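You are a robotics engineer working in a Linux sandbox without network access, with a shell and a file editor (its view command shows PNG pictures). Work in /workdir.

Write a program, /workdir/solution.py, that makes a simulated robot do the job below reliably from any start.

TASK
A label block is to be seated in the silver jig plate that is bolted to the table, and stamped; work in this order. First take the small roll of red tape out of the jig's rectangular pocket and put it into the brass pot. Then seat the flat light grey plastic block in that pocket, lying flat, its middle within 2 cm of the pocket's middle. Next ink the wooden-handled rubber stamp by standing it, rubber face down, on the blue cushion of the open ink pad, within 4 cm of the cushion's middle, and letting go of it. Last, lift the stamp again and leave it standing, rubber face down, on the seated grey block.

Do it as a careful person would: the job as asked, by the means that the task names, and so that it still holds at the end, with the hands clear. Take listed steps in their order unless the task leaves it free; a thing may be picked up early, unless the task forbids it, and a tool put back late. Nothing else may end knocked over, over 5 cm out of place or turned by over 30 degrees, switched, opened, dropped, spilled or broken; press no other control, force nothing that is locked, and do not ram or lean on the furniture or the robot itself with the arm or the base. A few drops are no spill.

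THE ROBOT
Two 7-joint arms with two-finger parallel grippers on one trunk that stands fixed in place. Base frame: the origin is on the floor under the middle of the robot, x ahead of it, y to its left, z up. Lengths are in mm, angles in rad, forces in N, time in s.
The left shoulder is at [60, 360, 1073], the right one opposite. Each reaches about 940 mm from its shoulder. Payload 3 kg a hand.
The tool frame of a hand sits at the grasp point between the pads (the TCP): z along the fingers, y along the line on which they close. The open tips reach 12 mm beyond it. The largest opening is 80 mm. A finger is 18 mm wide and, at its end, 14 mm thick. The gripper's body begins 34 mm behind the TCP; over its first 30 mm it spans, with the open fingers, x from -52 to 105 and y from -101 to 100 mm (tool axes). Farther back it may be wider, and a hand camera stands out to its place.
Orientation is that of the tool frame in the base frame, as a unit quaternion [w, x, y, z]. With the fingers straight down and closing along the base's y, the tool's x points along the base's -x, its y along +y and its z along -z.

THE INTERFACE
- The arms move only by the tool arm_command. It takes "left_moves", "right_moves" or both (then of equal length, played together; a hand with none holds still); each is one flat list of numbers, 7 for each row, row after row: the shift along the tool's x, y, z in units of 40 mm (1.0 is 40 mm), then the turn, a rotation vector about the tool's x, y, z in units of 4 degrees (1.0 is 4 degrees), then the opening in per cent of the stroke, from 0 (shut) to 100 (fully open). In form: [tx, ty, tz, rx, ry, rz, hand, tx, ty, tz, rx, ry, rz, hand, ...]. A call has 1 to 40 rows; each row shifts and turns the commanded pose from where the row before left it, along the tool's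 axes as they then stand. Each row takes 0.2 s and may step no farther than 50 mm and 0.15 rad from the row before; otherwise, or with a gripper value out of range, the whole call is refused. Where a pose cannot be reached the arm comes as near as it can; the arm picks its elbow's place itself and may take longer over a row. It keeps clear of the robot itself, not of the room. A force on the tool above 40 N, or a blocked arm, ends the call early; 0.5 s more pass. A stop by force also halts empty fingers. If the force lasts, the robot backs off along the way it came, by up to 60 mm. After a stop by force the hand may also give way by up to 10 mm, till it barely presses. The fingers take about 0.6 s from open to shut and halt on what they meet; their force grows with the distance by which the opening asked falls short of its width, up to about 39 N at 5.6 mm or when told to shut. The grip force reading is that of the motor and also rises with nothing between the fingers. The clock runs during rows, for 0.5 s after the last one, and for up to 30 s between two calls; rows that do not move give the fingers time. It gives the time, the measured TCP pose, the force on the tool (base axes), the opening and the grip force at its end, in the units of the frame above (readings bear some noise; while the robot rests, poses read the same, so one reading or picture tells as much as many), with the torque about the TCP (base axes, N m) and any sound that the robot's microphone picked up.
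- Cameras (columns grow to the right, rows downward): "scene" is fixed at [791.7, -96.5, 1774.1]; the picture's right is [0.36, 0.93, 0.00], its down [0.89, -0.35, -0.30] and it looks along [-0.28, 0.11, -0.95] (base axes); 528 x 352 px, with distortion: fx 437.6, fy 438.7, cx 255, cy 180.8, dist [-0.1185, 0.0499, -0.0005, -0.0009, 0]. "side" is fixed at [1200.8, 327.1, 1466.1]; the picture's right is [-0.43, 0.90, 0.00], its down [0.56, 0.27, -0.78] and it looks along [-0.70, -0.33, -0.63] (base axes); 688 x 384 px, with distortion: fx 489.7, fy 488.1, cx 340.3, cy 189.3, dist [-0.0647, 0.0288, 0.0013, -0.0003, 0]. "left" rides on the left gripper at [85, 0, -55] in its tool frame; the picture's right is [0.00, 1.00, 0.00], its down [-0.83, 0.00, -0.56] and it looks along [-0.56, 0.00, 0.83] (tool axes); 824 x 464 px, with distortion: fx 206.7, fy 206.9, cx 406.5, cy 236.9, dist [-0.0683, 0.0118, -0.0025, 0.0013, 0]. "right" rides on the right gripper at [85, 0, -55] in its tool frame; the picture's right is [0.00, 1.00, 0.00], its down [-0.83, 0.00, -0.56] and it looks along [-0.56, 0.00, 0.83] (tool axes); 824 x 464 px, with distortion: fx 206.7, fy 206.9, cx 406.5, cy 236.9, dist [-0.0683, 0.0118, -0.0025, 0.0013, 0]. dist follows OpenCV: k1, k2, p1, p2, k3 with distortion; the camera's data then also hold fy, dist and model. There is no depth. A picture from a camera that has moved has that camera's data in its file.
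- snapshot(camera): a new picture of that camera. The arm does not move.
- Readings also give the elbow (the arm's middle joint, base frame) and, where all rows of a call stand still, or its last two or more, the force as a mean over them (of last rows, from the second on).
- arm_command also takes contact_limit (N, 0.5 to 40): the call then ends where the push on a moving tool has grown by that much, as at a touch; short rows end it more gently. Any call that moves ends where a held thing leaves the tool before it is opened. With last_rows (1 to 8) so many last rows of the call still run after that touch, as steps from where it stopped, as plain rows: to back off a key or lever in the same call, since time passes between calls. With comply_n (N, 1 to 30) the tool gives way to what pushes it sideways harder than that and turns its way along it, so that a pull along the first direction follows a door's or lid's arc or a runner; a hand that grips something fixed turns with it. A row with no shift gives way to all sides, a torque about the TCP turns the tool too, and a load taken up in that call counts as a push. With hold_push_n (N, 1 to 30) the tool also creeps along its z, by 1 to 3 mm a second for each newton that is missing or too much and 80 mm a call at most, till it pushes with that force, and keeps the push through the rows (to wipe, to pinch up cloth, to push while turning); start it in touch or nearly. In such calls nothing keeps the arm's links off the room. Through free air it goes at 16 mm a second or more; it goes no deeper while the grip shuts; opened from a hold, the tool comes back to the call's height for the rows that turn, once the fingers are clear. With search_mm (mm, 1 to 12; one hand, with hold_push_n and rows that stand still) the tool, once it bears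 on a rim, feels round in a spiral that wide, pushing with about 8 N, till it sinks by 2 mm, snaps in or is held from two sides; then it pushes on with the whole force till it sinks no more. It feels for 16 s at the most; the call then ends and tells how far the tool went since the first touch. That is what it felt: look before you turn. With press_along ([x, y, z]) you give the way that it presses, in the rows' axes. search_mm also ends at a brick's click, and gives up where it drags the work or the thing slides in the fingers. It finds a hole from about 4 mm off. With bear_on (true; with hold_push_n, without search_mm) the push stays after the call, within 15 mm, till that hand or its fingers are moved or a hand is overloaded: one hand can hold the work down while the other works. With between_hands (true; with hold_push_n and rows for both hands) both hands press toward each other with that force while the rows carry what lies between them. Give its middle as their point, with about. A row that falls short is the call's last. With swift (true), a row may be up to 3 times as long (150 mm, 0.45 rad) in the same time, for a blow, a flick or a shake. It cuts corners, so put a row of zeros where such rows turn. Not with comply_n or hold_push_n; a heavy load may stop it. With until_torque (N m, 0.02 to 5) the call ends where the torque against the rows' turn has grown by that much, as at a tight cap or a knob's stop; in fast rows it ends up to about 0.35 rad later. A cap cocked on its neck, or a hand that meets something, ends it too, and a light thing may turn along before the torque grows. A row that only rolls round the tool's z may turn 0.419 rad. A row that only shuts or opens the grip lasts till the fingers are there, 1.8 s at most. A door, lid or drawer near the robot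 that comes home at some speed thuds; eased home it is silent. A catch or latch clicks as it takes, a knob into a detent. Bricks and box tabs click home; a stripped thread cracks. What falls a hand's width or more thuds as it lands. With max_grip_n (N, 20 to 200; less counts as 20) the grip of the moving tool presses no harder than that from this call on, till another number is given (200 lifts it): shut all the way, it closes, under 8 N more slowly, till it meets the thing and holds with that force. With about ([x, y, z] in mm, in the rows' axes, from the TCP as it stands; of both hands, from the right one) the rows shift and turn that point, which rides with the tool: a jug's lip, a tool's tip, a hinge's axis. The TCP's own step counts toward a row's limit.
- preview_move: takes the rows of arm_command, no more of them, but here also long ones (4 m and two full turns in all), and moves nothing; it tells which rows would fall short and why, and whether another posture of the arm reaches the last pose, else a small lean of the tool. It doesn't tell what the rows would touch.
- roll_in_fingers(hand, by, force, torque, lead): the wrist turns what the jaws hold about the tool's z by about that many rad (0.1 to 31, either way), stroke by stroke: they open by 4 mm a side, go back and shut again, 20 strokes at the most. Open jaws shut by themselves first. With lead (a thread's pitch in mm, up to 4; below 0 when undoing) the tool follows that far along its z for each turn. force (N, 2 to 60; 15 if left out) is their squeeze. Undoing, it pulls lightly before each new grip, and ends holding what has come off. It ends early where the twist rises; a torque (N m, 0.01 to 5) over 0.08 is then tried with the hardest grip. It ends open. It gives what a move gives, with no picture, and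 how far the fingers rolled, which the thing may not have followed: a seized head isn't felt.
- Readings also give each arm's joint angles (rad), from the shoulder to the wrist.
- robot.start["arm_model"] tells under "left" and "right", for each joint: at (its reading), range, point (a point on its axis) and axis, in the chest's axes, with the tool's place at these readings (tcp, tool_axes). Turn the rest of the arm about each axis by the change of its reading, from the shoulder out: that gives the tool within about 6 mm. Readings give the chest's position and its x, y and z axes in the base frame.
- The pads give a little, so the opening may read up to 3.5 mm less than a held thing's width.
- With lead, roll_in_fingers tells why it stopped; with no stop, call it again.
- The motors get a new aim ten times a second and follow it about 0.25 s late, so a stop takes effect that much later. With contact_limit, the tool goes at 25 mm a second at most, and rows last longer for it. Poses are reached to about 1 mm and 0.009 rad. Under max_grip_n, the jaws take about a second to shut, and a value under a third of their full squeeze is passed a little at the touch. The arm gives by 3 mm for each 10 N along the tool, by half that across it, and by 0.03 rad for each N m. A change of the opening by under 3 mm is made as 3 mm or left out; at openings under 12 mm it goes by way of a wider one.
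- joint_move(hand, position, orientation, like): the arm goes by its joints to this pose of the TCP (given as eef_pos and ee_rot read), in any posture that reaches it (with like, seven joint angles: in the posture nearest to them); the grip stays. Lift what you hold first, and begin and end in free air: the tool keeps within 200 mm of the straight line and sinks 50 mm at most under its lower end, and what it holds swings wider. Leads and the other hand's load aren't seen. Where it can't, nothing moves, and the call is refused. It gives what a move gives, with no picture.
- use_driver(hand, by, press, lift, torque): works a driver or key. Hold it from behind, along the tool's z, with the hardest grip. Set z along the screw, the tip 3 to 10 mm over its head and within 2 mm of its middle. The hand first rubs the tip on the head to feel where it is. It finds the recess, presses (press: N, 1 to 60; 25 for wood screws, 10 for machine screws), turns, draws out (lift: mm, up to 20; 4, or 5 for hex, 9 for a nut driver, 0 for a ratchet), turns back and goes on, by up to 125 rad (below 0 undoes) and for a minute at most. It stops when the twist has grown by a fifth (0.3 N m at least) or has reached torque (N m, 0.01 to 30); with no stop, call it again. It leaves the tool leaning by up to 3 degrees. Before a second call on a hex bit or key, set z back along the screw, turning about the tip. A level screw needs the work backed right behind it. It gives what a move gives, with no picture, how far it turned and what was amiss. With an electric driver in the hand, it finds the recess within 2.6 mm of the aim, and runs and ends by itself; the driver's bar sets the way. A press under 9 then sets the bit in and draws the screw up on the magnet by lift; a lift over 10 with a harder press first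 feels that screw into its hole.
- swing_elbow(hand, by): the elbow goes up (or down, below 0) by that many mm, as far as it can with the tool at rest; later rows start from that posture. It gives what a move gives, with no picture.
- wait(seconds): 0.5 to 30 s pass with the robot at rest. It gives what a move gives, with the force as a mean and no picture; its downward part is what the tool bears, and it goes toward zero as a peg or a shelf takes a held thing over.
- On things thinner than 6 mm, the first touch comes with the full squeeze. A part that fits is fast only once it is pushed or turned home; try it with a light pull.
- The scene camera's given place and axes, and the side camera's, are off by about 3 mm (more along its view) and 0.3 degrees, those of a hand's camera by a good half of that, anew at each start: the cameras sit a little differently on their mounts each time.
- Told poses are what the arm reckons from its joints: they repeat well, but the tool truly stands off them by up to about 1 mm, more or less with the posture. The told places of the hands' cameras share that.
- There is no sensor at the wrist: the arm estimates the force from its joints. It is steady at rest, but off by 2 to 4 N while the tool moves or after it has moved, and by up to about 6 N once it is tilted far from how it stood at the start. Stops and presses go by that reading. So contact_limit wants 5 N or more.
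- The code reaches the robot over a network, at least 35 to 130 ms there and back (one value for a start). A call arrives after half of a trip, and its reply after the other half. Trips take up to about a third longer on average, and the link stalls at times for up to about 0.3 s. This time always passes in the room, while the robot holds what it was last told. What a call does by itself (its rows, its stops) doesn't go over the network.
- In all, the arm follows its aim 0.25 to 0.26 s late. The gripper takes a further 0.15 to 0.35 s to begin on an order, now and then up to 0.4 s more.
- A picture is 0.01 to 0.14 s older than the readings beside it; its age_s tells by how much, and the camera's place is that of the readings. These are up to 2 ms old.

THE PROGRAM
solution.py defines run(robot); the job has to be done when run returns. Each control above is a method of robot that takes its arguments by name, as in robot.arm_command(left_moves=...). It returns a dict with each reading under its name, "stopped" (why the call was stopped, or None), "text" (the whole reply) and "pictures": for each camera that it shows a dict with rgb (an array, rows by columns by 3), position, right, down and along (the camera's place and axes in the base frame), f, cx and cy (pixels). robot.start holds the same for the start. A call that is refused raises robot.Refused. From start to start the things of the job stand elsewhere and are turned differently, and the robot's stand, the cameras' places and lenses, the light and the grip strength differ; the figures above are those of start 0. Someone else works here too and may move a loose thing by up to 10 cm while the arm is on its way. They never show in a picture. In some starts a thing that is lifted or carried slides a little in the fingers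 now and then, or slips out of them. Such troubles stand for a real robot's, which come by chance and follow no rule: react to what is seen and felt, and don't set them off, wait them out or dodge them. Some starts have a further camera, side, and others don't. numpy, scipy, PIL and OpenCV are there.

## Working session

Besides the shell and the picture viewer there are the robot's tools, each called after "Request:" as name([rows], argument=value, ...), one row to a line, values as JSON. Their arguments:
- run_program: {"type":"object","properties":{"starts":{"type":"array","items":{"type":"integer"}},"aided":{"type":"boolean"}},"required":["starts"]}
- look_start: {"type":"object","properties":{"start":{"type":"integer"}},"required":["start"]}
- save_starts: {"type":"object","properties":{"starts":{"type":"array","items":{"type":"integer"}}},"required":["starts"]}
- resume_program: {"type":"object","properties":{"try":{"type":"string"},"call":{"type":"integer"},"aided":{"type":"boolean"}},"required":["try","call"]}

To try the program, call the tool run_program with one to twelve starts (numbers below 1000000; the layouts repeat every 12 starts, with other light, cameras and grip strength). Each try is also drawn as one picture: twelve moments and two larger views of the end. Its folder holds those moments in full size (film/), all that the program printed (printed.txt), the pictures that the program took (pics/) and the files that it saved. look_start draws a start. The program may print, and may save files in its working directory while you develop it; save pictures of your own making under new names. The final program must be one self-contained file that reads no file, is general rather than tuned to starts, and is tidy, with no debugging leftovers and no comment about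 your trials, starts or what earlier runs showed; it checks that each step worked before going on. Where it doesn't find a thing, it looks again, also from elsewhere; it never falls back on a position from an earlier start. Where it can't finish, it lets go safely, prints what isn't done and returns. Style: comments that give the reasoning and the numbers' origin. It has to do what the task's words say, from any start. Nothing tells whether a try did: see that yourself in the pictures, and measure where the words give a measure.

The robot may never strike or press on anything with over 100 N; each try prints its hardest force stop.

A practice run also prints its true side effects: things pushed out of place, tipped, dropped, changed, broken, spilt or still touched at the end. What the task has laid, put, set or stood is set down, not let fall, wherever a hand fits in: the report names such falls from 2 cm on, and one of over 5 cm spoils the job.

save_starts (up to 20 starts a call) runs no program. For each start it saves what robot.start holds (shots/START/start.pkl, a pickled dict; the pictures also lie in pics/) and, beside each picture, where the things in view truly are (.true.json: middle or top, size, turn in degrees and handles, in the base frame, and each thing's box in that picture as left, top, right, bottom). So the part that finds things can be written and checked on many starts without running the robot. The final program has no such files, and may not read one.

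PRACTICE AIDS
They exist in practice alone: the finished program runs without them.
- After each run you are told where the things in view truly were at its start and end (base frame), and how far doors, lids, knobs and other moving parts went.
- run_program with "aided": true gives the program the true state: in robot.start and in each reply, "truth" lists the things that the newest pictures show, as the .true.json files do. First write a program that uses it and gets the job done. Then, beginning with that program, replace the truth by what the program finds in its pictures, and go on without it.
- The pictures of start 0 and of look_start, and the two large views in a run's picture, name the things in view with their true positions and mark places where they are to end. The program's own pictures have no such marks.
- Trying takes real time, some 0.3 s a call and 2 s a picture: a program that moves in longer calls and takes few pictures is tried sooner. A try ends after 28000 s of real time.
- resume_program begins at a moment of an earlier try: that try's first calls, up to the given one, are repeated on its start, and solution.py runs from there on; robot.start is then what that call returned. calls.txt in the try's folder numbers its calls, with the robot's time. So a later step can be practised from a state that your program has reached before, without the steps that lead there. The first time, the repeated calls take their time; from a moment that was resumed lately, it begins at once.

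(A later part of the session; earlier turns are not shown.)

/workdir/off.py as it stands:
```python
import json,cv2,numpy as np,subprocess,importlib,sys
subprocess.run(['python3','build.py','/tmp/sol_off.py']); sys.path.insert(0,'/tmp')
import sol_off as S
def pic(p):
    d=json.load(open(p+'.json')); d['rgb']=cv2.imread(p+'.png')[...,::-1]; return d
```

View /tmp/a.png

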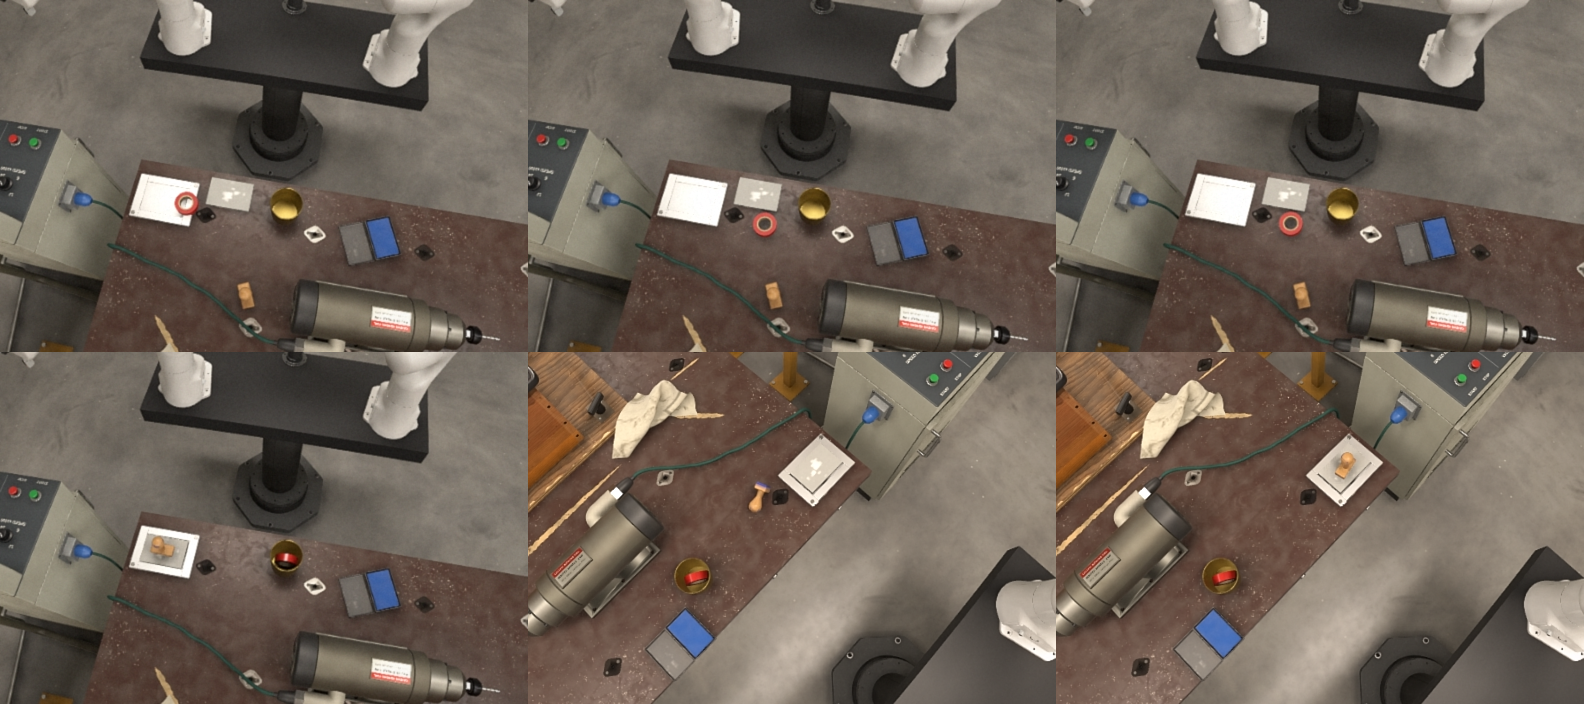

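Request:
run_program(starts=[612000,637213,662426,687639,712852,738065,763278,788491,813704,838917,864130,889343])

```text
start 612000: the program ran to its end; ended at 283 s after 147 calls; force stops 0; side effects: none; picture: runs/058_start612000/film.png
truly, at the start (base frame, mm): insulating tape middle [656.0, -194.0, 799.0], turned 28.0 degrees; brass oil pot middle [682.0, 135.0, 820.0], turned 138.0 degrees; plastic test coupon middle [630.0, -14.0, 786.0], turned -90.0 degrees; pocket of the coupon jig top [660.0, -200.0, 790.0], turned -90.0 degrees; rubber stamp middle [802.0, 83.0, 819.0], turned -7.0 degrees; ink pad top [635.0, 288.0, 794.0], turned 38.0 degrees; green start button middle [590.0, -585.0, 873.0], slid to -0.0 (shut 0.0, open 5.0); ink pad middle [612.0, 317.0, 788.0], turned 38.0 degrees; speed dial middle [720.0, -620.0, 874.0], turned to 90.0 degrees (shut 0.0, open 270.0); red stop button middle [590.0, -650.0, 873.0], slid to -0.0 (shut 0.0, open 5.0); spindle plug middle [680.0, -484.0, 700.0], turned 180.0 degrees
truly, at the end (base frame, mm): insulating tape middle [683.0, 133.0, 815.0], turned 30.0 degrees; brass oil pot middle [681.0, 133.0, 820.0], turned 139.0 degrees; plastic test coupon middle [662.0, -201.0, 796.0], turned -90.0 degrees; pocket of the coupon jig top [660.0, -200.0, 790.0], turned -90.0 degrees; rubber stamp middle [660.0, -202.0, 841.0], turned 92.0 degrees; ink pad top [635.0, 288.0, 794.0], turned 38.0 degrees; red stop button middle [590.0, -650.0, 873.0], slid to -0.0 (shut 0.0, open 5.0); green start button middle [590.0, -585.0, 873.0], slid to -0.0 (shut 0.0, open 5.0); vacuum valve lever middle [595.0, -778.0, 889.0], turned to 0.0 degrees (shut 0.0, open 90.0)
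truly, parts that move: green start button slides from 0 (shut) to 5 (open) mm: -0 at the start, -0 to -0 on the way, -0 at the end; speed dial turns from 0 (shut) to 270 (open) degrees: 90 at the start, 90 to 90 on the way, 90 at the end; red stop button slides from 0 (shut) to 5 (open) mm: -0 at the start, -0 to -0 on the way, -0 at the end; vacuum valve lever turns from 0 (shut) to 90 (open) degrees: 0 at the start, 0 to 0 on the way, 0 at the end
All done.

start 637213: the program ran to its end; ended at 326 s after 157 calls; force stops 0; side effects: none; picture: runs/058_start637213/film.png
truly, at the start (base frame, mm): insulating tape middle [664.0, -252.0, 799.0], turned -23.0 degrees; brass oil pot middle [814.0, 12.0, 820.0], turned -179.0 degrees; plastic test coupon middle [586.0, 109.0, 786.0], turned -90.0 degrees; pocket of the coupon jig top [660.0, -250.0, 790.0], turned -90.0 degrees; rubber stamp middle [737.0, 157.0, 819.0], turned -64.0 degrees; ink pad top [620.0, 313.0, 794.0], turned -172.0 degrees; ink pad middle [625.0, 277.0, 788.0], turned -172.0 degrees; spindle tool middle [899.0, 323.0, 849.0], turned 43.0 degrees
truly, at the end (base frame, mm): insulating tape middle [813.0, 13.0, 815.0], turned -18.0 degrees; brass oil pot middle [810.0, 13.0, 820.0], turned 179.0 degrees; plastic test coupon middle [662.0, -250.0, 796.0], turned -90.0 degrees; pocket of the coupon jig top [660.0, -250.0, 790.0], turned -90.0 degrees; rubber stamp middle [660.0, -251.0, 841.0], turned 89.0 degrees; ink pad top [620.0, 313.0, 794.0], turned -172.0 degrees; green start button middle [590.0, -635.0, 873.0], slid to -0.0 (shut 0.0, open 5.0); red stop button middle [590.0, -700.0, 873.0], slid to -0.0 (shut 0.0, open 5.0); vacuum valve lever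 middle [595.0, -828.0, 889.0], turned to 0.0 degrees (shut 0.0, open 90.0)
truly, parts that move: green start button slides from 0 (shut) to 5 (open) mm: -0 at the start, -0 to -0 on the way, -0 at the end; speed dial turns from 0 (shut) to 270 (open) degrees: 90 at the start, 90 to 90 on the way, 90 at the end; red stop button slides from 0 (shut) to 5 (open) mm: -0 at the start, -0 to -0 on the way, -0 at the end; vacuum valve lever turns from 0 (shut) to 90 (open) degrees: 0 at the start, 0 to 0 on the way, 0 at the end
A setback: the left arm does not get through: no way leads there.
All done.

start 662426: the program ran to its end; ended at 338 s after 169 calls; force stops 0; side effects: none; picture: runs/058_start662426/film.png
truly, at the start (base frame, mm): insulating tape middle [667.0, -285.0, 799.0], turned 95.0 degrees; brass oil pot middle [808.0, -105.0, 820.0], turned -163.0 degrees; plastic test coupon middle [619.0, 90.0, 786.0], turned -90.0 degrees; pocket of the coupon jig top [660.0, -300.0, 790.0], turned -90.0 degrees; rubber stamp middle [754.0, 98.0, 819.0], turned -101.0 degrees; ink pad top [687.0, 263.0, 794.0], turned 67.0 degrees; ink pad middle [653.0, 277.0, 788.0], turned 67.0 degrees; spindle tool middle [899.0, 273.0, 849.0], turned 43.0 degrees
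truly, at the end (base frame, mm): insulating tape middle [809.0, -105.0, 815.0], turned 180.0 degrees; brass oil pot middle [807.0, -105.0, 820.0], turned -164.0 degrees; plastic test coupon middle [662.0, -300.0, 796.0], turned -90.0 degrees; pocket of the coupon jig top [660.0, -300.0, 790.0], turned -90.0 degrees; rubber stamp middle [659.0, -298.0, 841.0], turned -93.0 degrees; ink pad top [687.0, 263.0, 794.0], turned 67.0 degrees; green start button middle [590.0, -685.0, 873.0], slid to -0.0 (shut 0.0, open 5.0); red stop button middle [590.0, -750.0, 873.0], slid to -0.0 (shut 0.0, open 5.0); vacuum valve lever middle [595.0, -878.0, 889.0], turned to 0.0 degrees (shut 0.0, open 90.0)
truly, parts that move: green start button slides from 0 (shut) to 5 (open) mm: -0 at the start, -0 to -0 on the way, -0 at the end; red stop button slides from 0 (shut) to 5 (open) mm: -0 at the start, -0 to -0 on the way, -0 at the end; vacuum valve lever turns from 0 (shut) to 90 (open) degrees: 0 at the start, 0 to 0 on the way, 0 at the end; speed dial turns from 0 (shut) to 270 (open) degrees: 90 at the start, 90 to 90 on the way, 90 at the end; spindle shaft turns from 0 (shut) to 360 (open) degrees: 0 at the start, 0 to 0 on the way, 0 at the end
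A setback: the right arm does not get through: no way leads there.
All done.

start 687639: the program ran to its end; ended at 285 s after 144 calls; force stops 0; side effects: none; picture: runs/058_start687639/film.png
truly, at the start (base frame, mm): insulating tape middle [609.0, -232.0, 799.0], turned -128.0 degrees; brass oil pot middle [665.0, 80.0, 820.0], turned -81.0 degrees; plastic test coupon middle [575.0, -56.0, 786.0], turned -90.0 degrees; pocket of the coupon jig top [610.0, -250.0, 790.0], turned -90.0 degrees; rubber stamp middle [773.0, 39.0, 819.0], turned -109.0 degrees; ink pad top [517.0, 211.0, 794.0], turned -87.0 degrees; spindle tool middle [849.0, 323.0, 849.0], turned 43.0 degrees; ink pad middle [553.0, 213.0, 788.0], turned -87.0 degrees
truly, at the end (base frame, mm): insulating tape middle [668.0, 82.0, 815.0], turned -150.0 degrees; brass oil pot middle [666.0, 80.0, 820.0], turned -81.0 degrees; plastic test coupon middle [612.0, -250.0, 796.0], turned -90.0 degrees; pocket of the coupon jig top [610.0, -250.0, 790.0], turned -90.0 degrees; rubber stamp middle [610.0, -250.0, 841.0], turned -91.0 degrees; ink pad top [517.0, 211.0, 794.0], turned -87.0 degrees; green start button middle [540.0, -635.0, 873.0], slid to -0.0 (shut 0.0, open 5.0); red stop button middle [540.0, -700.0, 873.0], slid to -0.0 (shut 0.0, open 5.0); vacuum valve lever middle [545.0, -828.0, 889.0], turned to 0.0 degrees (shut 0.0, open 90.0); speed dial middle [670.0, -670.0, 874.0], turned to 90.0 degrees (shut 0.0, open 270.0)
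truly, parts that move: green start button slides from 0 (shut) to 5 (open) mm: -0 at the start, -0 to -0 on the way, -0 at the end; red stop button slides from 0 (shut) to 5 (open) mm: -0 at the start, -0 to -0 on the way, -0 at the end; vacuum valve lever turns from 0 (shut) to 90 (open) degrees: 0 at the start, 0 to 0 on the way, 0 at the end; speed dial turns from 0 (shut) to 270 (open) degrees: 90 at the start, 90 to 90 on the way, 90 at the end
All done.

start 712852: the program ran to its end; ended at 299 s after 149 calls; force stops 0; side effects: none; picture: runs/058_start712852/film.png
truly, at the start (base frame, mm): insulating tape middle [702.0, -225.0, 799.0], turned 136.0 degrees; brass oil pot middle [745.0, 197.0, 820.0], turned 11.0 degrees; plastic test coupon middle [668.0, 33.0, 786.0], turned -90.0 degrees; pocket of the coupon jig top [710.0, -200.0, 790.0], turned -90.0 degrees; rubber stamp middle [887.0, -9.0, 819.0], turned 52.0 degrees; ink pad top [712.0, 307.0, 794.0], turned 9.0 degrees; ink pad middle [706.0, 343.0, 788.0], turned 9.0 degrees; green start button middle [640.0, -585.0, 873.0], slid to -0.0 (shut 0.0, open 5.0)
truly, at the end (base frame, mm): insulating tape middle [745.0, 198.0, 815.0], turned -106.0 degrees; brass oil pot middle [745.0, 197.0, 820.0], turned 11.0 degrees; plastic test coupon middle [712.0, -199.0, 796.0], turned -90.0 degrees; pocket of the coupon jig top [710.0, -200.0, 790.0], turned -90.0 degrees; rubber stamp middle [714.0, -200.0, 841.0], turned 60.0 degrees; ink pad top [712.0, 307.0, 794.0], turned 9.0 degrees; red stop button middle [640.0, -650.0, 873.0], slid to -0.0 (shut 0.0, open 5.0); green start button middle [640.0, -585.0, 873.0], slid to -0.0 (shut 0.0, open 5.0); vacuum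 valve lever middle [645.0, -778.0, 889.0], turned to 0.0 degrees (shut 0.0, open 90.0)
truly, parts that move: green start button slides from 0 (shut) to 5 (open) mm: -0 at the start, -0 to -0 on the way, -0 at the end; red stop button slides from 0 (shut) to 5 (open) mm: -0 at the start, -0 to -0 on the way, -0 at the end; vacuum valve lever turns from 0 (shut) to 90 (open) degrees: 0 at the start, 0 to 0 on the way, 0 at the end; speed dial turns from 0 (shut) to 270 (open) degrees: 90 at the start, 90 to 90 on the way, 90 at the end
All done.

start 738065: the program ran to its end; ended at 287 s after 170 calls; force stops 0; side effects: none; picture: runs/058_start738065/film.png
truly, at the start (base frame, mm): insulating tape middle [256.0, -609.0, 799.0], turned 52.0 degrees; brass oil pot middle [531.0, -472.0, 820.0], turned -46.0 degrees; plastic test coupon middle [353.0, -408.0, 786.0], turned -135.0 degrees; pocket of the coupon jig top [255.0, -608.0, 790.0], turned -135.0 degrees; rubber stamp middle [612.0, -522.0, 819.0], turned -61.0 degrees; ink pad top [560.0, -189.0, 794.0], turned -159.0 degrees; ink pad middle [573.0, -223.0, 788.0], turned -159.0 degrees
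truly, at the end (base frame, mm): insulating tape middle [534.0, -474.0, 815.0], turned 179.0 degrees; brass oil pot middle [531.0, -472.0, 820.0], turned -46.0 degrees; plastic test coupon middle [254.0, -606.0, 796.0], turned 45.0 degrees; pocket of the coupon jig top [255.0, -608.0, 790.0], turned -135.0 degrees; rubber stamp middle [256.0, -608.0, 841.0], turned 44.0 degrees; ink pad top [560.0, -189.0, 794.0], turned -159.0 degrees; green start button middle [-67.0, -831.0, 873.0], slid to -0.0 (shut 0.0, open 5.0); speed dial middle [0.0, -948.0, 874.0], turned to 90.0 degrees (shut 0.0, open 270.0); red stop button middle [-113.0, -877.0, 873.0], slid to -0.0 (shut 0.0, open 5.0); vacuum pump switch middle [-99.0, -1047.0, 877.0], turned to 0.0 degrees (shut 0.0, open 90.0); vacuum valve lever middle [-200.0, -971.0, 889.0], turned to 0.0 degrees (shut 0.0, open 90.0)
truly, parts that move: green start button slides from 0 (shut) to 5 (open) mm: -0 at the start, -0 to -0 on the way, -0 at the end; speed dial turns from 0 (shut) to 270 (open) degrees: 90 at the start, 90 to 90 on the way, 90 at the end; red stop button slides from 0 (shut) to 5 (open) mm: -0 at the start, -0 to -0 on the way, -0 at the end; vacuum pump switch turns from 0 (shut) to 90 (open) degrees: 0 at the start, 0 to 0 on the way, 0 at the end; vacuum valve lever turns from 0 (shut) to 90 (open) degrees: 0 at the start, 0 to 0 on the way, 0 at the end; spindle shaft turns from 0 (shut) to 360 (open) degrees: 0 at the start, 0 to 0 on the way, 0 at the end
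All done.

start 763278: the program ran to its end; ended at 283 s after 144 calls; force stops 0; side effects: none; picture: runs/058_start763278/film.png
truly, at the start (base frame, mm): insulating tape middle [611.0, -208.0, 799.0], turned 176.0 degrees; brass oil pot middle [626.0, 147.0, 820.0], turned -98.0 degrees; plastic test coupon middle [567.0, -52.0, 786.0], turned -90.0 degrees; pocket of the coupon jig top [610.0, -200.0, 790.0], turned -90.0 degrees; rubber stamp middle [829.0, 102.0, 819.0], turned 112.0 degrees; ink pad top [671.0, 446.0, 794.0], turned 30.0 degrees; green start button middle [540.0, -585.0, 873.0], slid to -0.0 (shut 0.0, open 5.0); ink pad middle [653.0, 477.0, 788.0], turned 30.0 degrees
truly, at the end (base frame, mm): insulating tape middle [628.0, 146.0, 815.0], turned 150.0 degrees; brass oil pot middle [626.0, 147.0, 820.0], turned -98.0 degrees; plastic test coupon middle [612.0, -202.0, 796.0], turned -90.0 degrees; pocket of the coupon jig top [610.0, -200.0, 790.0], turned -90.0 degrees; rubber stamp middle [619.0, -204.0, 841.0], turned 80.0 degrees; ink pad top [672.0, 446.0, 794.0], turned 30.0 degrees; red stop button middle [540.0, -650.0, 873.0], slid to -0.0 (shut 0.0, open 5.0); green start button middle [540.0, -585.0, 873.0], slid to -0.0 (shut 0.0, open 5.0); vacuum valve lever middle [545.0, -778.0, 889.0], turned to 0.0 degrees (shut 0.0, open 90.0); speed dial middle [670.0, -620.0, 874.0], turned to 90.0 degrees (shut 0.0, open 270.0); vacuum pump switch middle [670.0, -760.0, 877.0], turned to 0.0 degrees (shut 0.0, open 90.0)
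truly, parts that move: green start button slides from 0 (shut) to 5 (open) mm: -0 at the start, -0 to -0 on the way, -0 at the end; red stop button slides from 0 (shut) to 5 (open) mm: -0 at the start, -0 to -0 on the way, -0 at the end; vacuum valve lever turns from 0 (shut) to 90 (open) degrees: 0 at the start, 0 to 0 on the way, 0 at the end; speed dial turns from 0 (shut) to 270 (open) degrees: 90 at the start, 90 to 90 on the way, 90 at the end; vacuum pump switch turns from 0 (shut) to 90 (open) degrees: 0 at the start, 0 to 0 on the way, 0 at the end; spindle shaft turns from 0 (shut) to 360 (open) degrees: 0 at the start, 0 to 0 on the way, 0 at the end
All done.

start 788491: the program ran to its end; ended at 272 s after 142 calls; force stops 0; side effects: none; picture: runs/058_start788491/film.png
truly, at the start (base frame, mm): insulating tape middle [708.0, -319.0, 799.0], turned 152.0 degrees; brass oil pot middle [778.0, 60.0, 820.0], turned 51.0 degrees; plastic test coupon middle [639.0, -114.0, 786.0], turned -90.0 degrees; pocket of the coupon jig top [710.0, -300.0, 790.0], turned -90.0 degrees; rubber stamp middle [737.0, -61.0, 819.0], turned -109.0 degrees; ink pad top [709.0, 192.0, 794.0], turned -20.0 degrees; ink pad middle [721.0, 226.0, 788.0], turned -20.0 degrees; spindle tool middle [949.0, 273.0, 849.0], turned 43.0 degrees
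truly, at the end (base frame, mm): insulating tape middle [779.0, 56.0, 815.0], turned -121.0 degrees; brass oil pot middle [779.0, 59.0, 820.0], turned 50.0 degrees; plastic test coupon middle [712.0, -299.0, 796.0], turned -90.0 degrees; pocket of the coupon jig top [710.0, -300.0, 790.0], turned -90.0 degrees; rubber stamp middle [709.0, -298.0, 841.0], turned 90.0 degrees; ink pad top [709.0, 192.0, 794.0], turned -20.0 degrees; green start button middle [640.0, -685.0, 873.0], slid to -0.0 (shut 0.0, open 5.0); red stop button middle [640.0, -750.0, 873.0], slid to -0.0 (shut 0.0, open 5.0)
truly, parts that move: green start button slides from 0 (shut) to 5 (open) mm: -0 at the start, -0 to -0 on the way, -0 at the end; red stop button slides from 0 (shut) to 5 (open) mm: -0 at the start, -0 to -0 on the way, -0 at the end; speed dial turns from 0 (shut) to 270 (open) degrees: 90 at the start, 90 to 90 on the way, 90 at the end; spindle shaft turns from 0 (shut) to 360 (open) degrees: 0 at the start, 0 to 0 on the way, 0 at the end
All done.

start 813704: the program ran to its end; ended at 341 s after 170 calls; force stops 0; side effects: none; picture: runs/058_start813704/film.png
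truly, at the start (base frame, mm): insulating tape middle [648.0, -246.0, 799.0], turned 135.0 degrees; brass oil pot middle [670.0, 100.0, 820.0], turned -90.0 degrees; plastic test coupon middle [597.0, -47.0, 786.0], turned -90.0 degrees; pocket of the coupon jig top [660.0, -250.0, 790.0], turned -90.0 degrees; rubber stamp middle [854.0, 10.0, 819.0], turned 4.0 degrees; ink pad top [696.0, 220.0, 794.0], turned 30.0 degrees; ink pad middle [678.0, 251.0, 788.0], turned 30.0 degrees; spindle tool middle [899.0, 323.0, 849.0], turned 43.0 degrees
truly, at the end (base frame, mm): insulating tape middle [672.0, 102.0, 815.0], turned 30.0 degrees; brass oil pot middle [670.0, 100.0, 820.0], turned -90.0 degrees; plastic test coupon middle [662.0, -250.0, 796.0], turned -90.0 degrees; pocket of the coupon jig top [660.0, -250.0, 790.0], turned -90.0 degrees; rubber stamp middle [662.0, -247.0, 841.0], turned 73.0 degrees; ink pad top [696.0, 220.0, 794.0], turned 30.0 degrees; green start button middle [590.0, -635.0, 873.0], slid to -0.0 (shut 0.0, open 5.0); red stop button middle [590.0, -700.0, 873.0], slid to -0.0 (shut 0.0, open 5.0); vacuum valve lever middle [595.0, -828.0, 889.0], turned to 0.0 degrees (shut 0.0, open 90.0)
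truly, parts that move: green start button slides from 0 (shut) to 5 (open) mm: -0 at the start, -0 to -0 on the way, -0 at the end; red stop button slides from 0 (shut) to 5 (open) mm: -0 at the start, -0 to -0 on the way, -0 at the end; vacuum valve lever turns from 0 (shut) to 90 (open) degrees: 0 at the start, 0 to 0 on the way, 0 at the end; speed dial turns from 0 (shut) to 270 (open) degrees: 90 at the start, 90 to 90 on the way, 90 at the end
A setback: no pose of a hand is free and in reach.
All done.

start 838917: the program ran to its end; ended at 288 s after 137 calls; force stops 0; side effects: none; picture: runs/058_start838917/film.png
truly, at the start (base frame, mm): insulating tape middle [670.0, -281.0, 799.0], turned -109.0 degrees; brass oil pot middle [715.0, 131.0, 820.0], turned -9.0 degrees; plastic test coupon middle [597.0, 117.0, 786.0], turned -90.0 degrees; pocket of the coupon jig top [660.0, -250.0, 790.0], turned -90.0 degrees; rubber stamp middle [742.0, -82.0, 819.0], turned 130.0 degrees; ink pad top [662.0, 274.0, 794.0], turned -57.0 degrees; ink pad middle [692.0, 294.0, 788.0], turned -57.0 degrees; spindle tool middle [899.0, 323.0, 849.0], turned 43.0 degrees
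truly, at the end (base frame, mm): insulating tape middle [716.0, 132.0, 815.0], turned 30.0 degrees; brass oil pot middle [715.0, 131.0, 820.0], turned -10.0 degrees; plastic test coupon middle [662.0, -251.0, 796.0], turned -90.0 degrees; pocket of the coupon jig top [660.0, -250.0, 790.0], turned -90.0 degrees; rubber stamp middle [660.0, -251.0, 841.0], turned 92.0 degrees; ink pad top [662.0, 274.0, 794.0], turned -57.0 degrees; green start button middle [590.0, -635.0, 873.0], slid to -0.0 (shut 0.0, open 5.0); red stop button middle [590.0, -700.0, 873.0], slid to -0.0 (shut 0.0, open 5.0); vacuum valve lever middle [595.0, -828.0, 889.0], turned to 0.0 degrees (shut 0.0, open 90.0)
truly, parts that move: green start button slides from 0 (shut) to 5 (open) mm: -0 at the start, -0 to -0 on the way, -0 at the end; red stop button slides from 0 (shut) to 5 (open) mm: -0 at the start, -0 to -0 on the way, -0 at the end; vacuum valve lever turns from 0 (shut) to 90 (open) degrees: 0 at the start, 0 to 0 on the way, 0 at the end; speed dial turns from 0 (shut) to 270 (open) degrees: 90 at the start, 90 to 90 on the way, 90 at the end; spindle shaft turns from 0 (shut) to 360 (open) degrees: 0 at the start, 0 to 0 on the way, 0 at the end
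All done.

start 864130: the program ran to its end; ended at 304 s after 161 calls; force stops 0; side effects: none; picture: runs/058_start864130/film.png
truly, at the start (base frame, mm): insulating tape middle [660.0, -231.0, 799.0], turned -90.0 degrees; brass oil pot middle [634.0, 80.0, 820.0], turned -131.0 degrees; plastic test coupon middle [612.0, -76.0, 786.0], turned -90.0 degrees; pocket of the coupon jig top [660.0, -250.0, 790.0], turned -90.0 degrees; rubber stamp middle [871.0, 18.0, 819.0], turned -155.0 degrees; ink pad top [661.0, 350.0, 794.0], turned -159.0 degrees; ink pad middle [674.0, 316.0, 788.0], turned -159.0 degrees; spindle tool middle [899.0, 323.0, 849.0], turned 43.0 degrees
truly, at the end (base frame, mm): insulating tape middle [634.0, 80.0, 814.0], turned -90.0 degrees; brass oil pot middle [634.0, 80.0, 820.0], turned -131.0 degrees; plastic test coupon middle [662.0, -250.0, 796.0], turned -90.0 degrees; pocket of the coupon jig top [660.0, -250.0, 790.0], turned -90.0 degrees; rubber stamp middle [662.0, -252.0, 841.0], turned -94.0 degrees; ink pad top [661.0, 350.0, 794.0], turned -159.0 degrees; green start button middle [590.0, -635.0, 873.0], slid to -0.0 (shut 0.0, open 5.0); red stop button middle [590.0, -700.0, 873.0], slid to -0.0 (shut 0.0, open 5.0); vacuum valve lever middle [595.0, -828.0, 889.0], turned to 0.0 degrees (shut 0.0, open 90.0)
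truly, parts that move: green start button slides from 0 (shut) to 5 (open) mm: -0 at the start, -0 to -0 on the way, -0 at the end; red stop button slides from 0 (shut) to 5 (open) mm: -0 at the start, -0 to -0 on the way, -0 at the end; vacuum valve lever turns from 0 (shut) to 90 (open) degrees: 0 at the start, 0 to 0 on the way, 0 at the end; speed dial turns from 0 (shut) to 270 (open) degrees: 90 at the start, 90 to 90 on the way, 90 at the end; spindle shaft turns from 0 (shut) to 360 (open) degrees: 0 at the start, 0 to 0 on the way, 0 at the end
All done.

start 889343: the program ran to its end; ended at 297 s after 155 calls; force stops 0; side effects: none; picture: runs/058_start889343/film.png
truly, at the start (base frame, mm): insulating tape middle [717.0, -239.0, 799.0], turned -150.0 degrees; brass oil pot middle [729.0, 170.0, 820.0], turned -166.0 degrees; plastic test coupon middle [647.0, -63.0, 786.0], turned -90.0 degrees; pocket of the coupon jig top [710.0, -250.0, 790.0], turned -90.0 degrees; rubber stamp middle [873.0, -9.0, 819.0], turned -127.0 degrees; ink pad top [648.0, 276.0, 794.0], turned 0.0 degrees; ink pad middle [648.0, 312.0, 788.0], turned 0.0 degrees
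truly, at the end (base frame, mm): insulating tape middle [729.0, 167.0, 814.0], turned -151.0 degrees; brass oil pot middle [729.0, 169.0, 820.0], turned -166.0 degrees; plastic test coupon middle [712.0, -250.0, 796.0], turned -90.0 degrees; pocket of the coupon jig top [710.0, -250.0, 790.0], turned -90.0 degrees; rubber stamp middle [707.0, -245.0, 841.0], turned 104.0 degrees; ink pad top [648.0, 276.0, 794.0], turned 0.0 degrees; green start button middle [640.0, -635.0, 873.0], slid to -0.0 (shut 0.0, open 5.0); red stop button middle [640.0, -700.0, 873.0], slid to -0.0 (shut 0.0, open 5.0); vacuum valve lever middle [645.0, -828.0, 889.0], turned to 0.0 degrees (shut 0.0, open 90.0)
truly, parts that move: green start button slides from 0 (shut) to 5 (open) mm: -0 at the start, -0 to -0 on the way, -0 at the end; red stop button slides from 0 (shut) to 5 (open) mm: -0 at the start, -0 to -0 on the way, -0 at the end; vacuum valve lever turns from 0 (shut) to 90 (open) degrees: 0 at the start, 0 to 0 on the way, 0 at the end; speed dial turns from 0 (shut) to 270 (open) degrees: 90 at the start, 90 to 90 on the way, 90 at the end; spindle shaft turns from 0 (shut) to 360 (open) degrees: 0 at the start, 0 to 0 on the way, 0 at the end
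All done.
```

```bash
cd /workdir && OMP_NUM_THREADS=1 python3 dev/t_ink.py 058 612000 637213 662426 687639 712852 738065 763278 788491 813704 838917 864130 889343; grep -h "setback" runs/054_*/printed.txt runs/055_*/printed.txt runs/058_*/printed.txt | sort | uniq -c; grep -l "slipped" runs/054_*/printed.txt runs/055_*/printed.txt runs/058_*/printed.txt; grep -l "setback" runs/054_*/printed.txt runs/055_*/printed.txt runs/058_*/printed.txt | wc -l; cmp solution.py runs/058_start612000/solution.py && echo same
```

```text
612000 ['/153_left', '/156_left'] offset [8.  3.5] 
637213 ['/157_left', '/160_left'] offset [-0.3 -2.4] 
662426 ['/171_left', '/177_left'] offset [-3.8  2.7] 
687639 ['/150_left', '/153_left'] offset [-5.1 -7.6] 
712852 ['/150_left', '/154_left'] offset [0.1 0.7] 
738065 ['177_right', '180_right'] offset [-0.7  6.9] 
763278 ['/148_left', '/152_left'] offset [-4.2  5.4] 
788491 ['143_right', '146_right'] offset [-3.8 -3. ] 
813704 ['/173_left', '/179_left'] offset [2.2 5.2] 
838917 ['/140_left', '/144_left'] offset [-6.3 -4.8] 
864130 ['/158_left', '/164_left', '/167_left'] offset [3.5 0.7] 
889343 ['156_right', '160_right'] offset [0.4 1.1] 
      1 A setback: no pose of a hand is free and in reach.
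      1 A setback: the block slipped out of the fingers.
      1 A setback: the fingers did not meet the block.
      1 A setback: the left arm does not get through: no way leads there.
      1 A setback: the left arm refused: it found no way there; nothing moved.
      1 A setback: the pad is not where it was.
      1 A setback: the right arm does not get through: no way leads there.
      1 A setback: the right arm refused: it found no way there; nothing moved.
      1 A setback: the stamp slipped out of the fingers.
      5 A setback: the tape slipped out of the fingers.
runs/054_start12006/printed.txt
runs/054_start12007/printed.txt
runs/055_start247063/printed.txt
runs/055_start250090/printed.txt
runs/055_start251099/printed.txt
9
same
```

View /tmp/m.png

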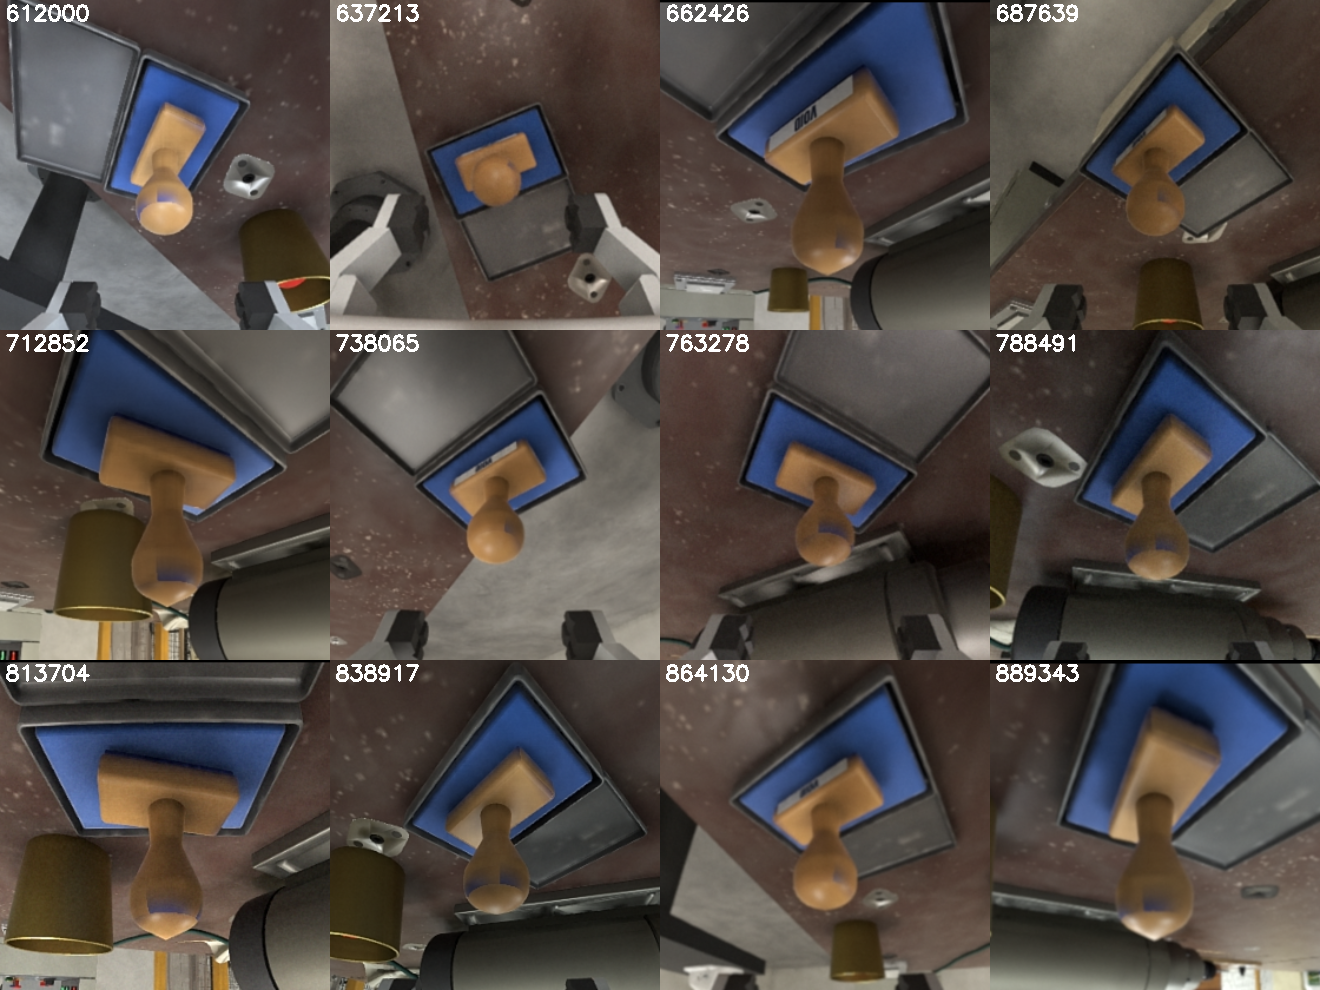

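View /workdir/runs/058_start662426/film.png

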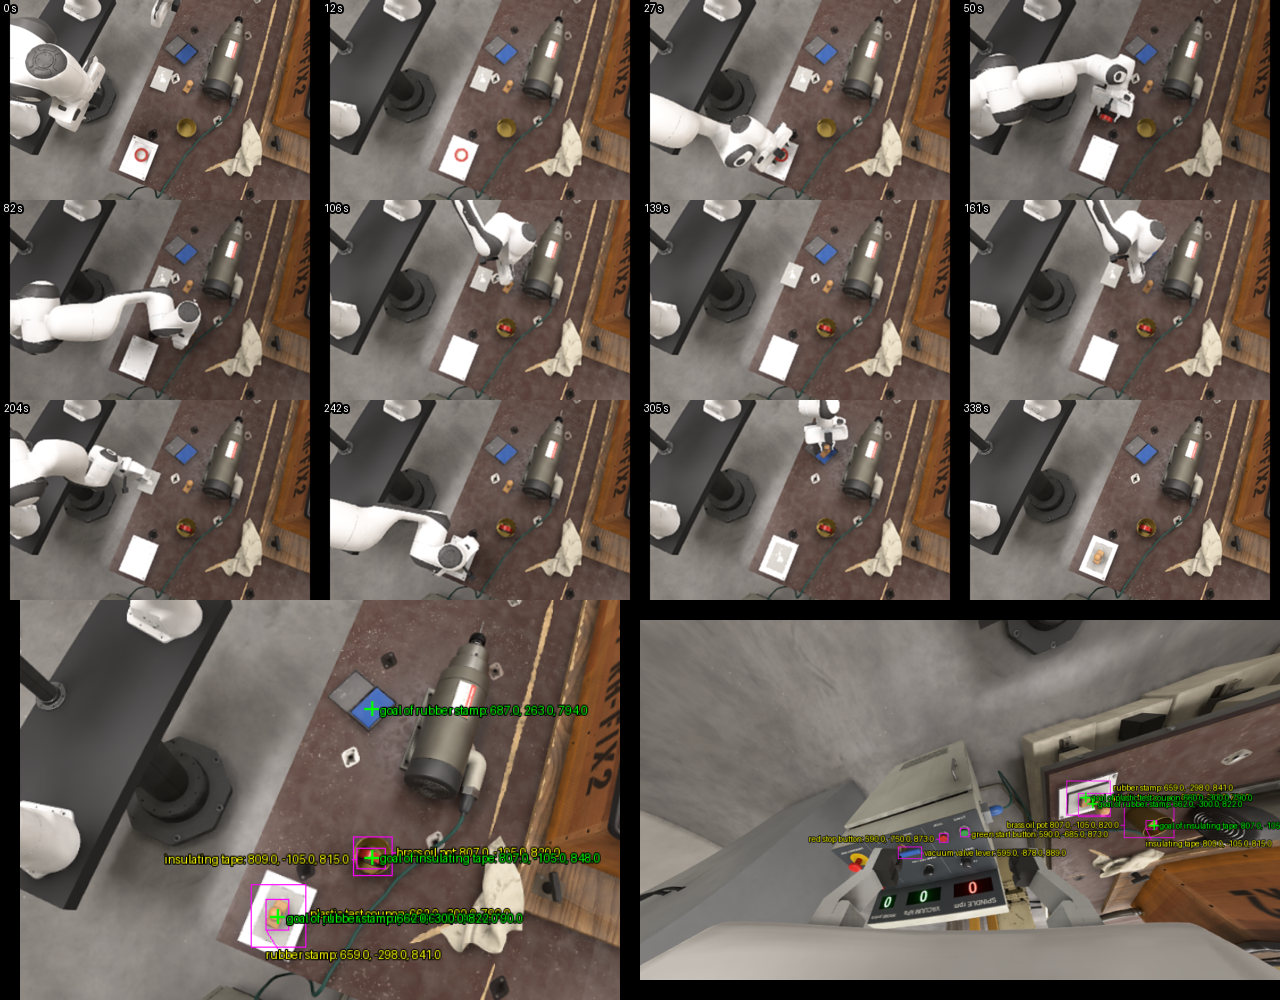

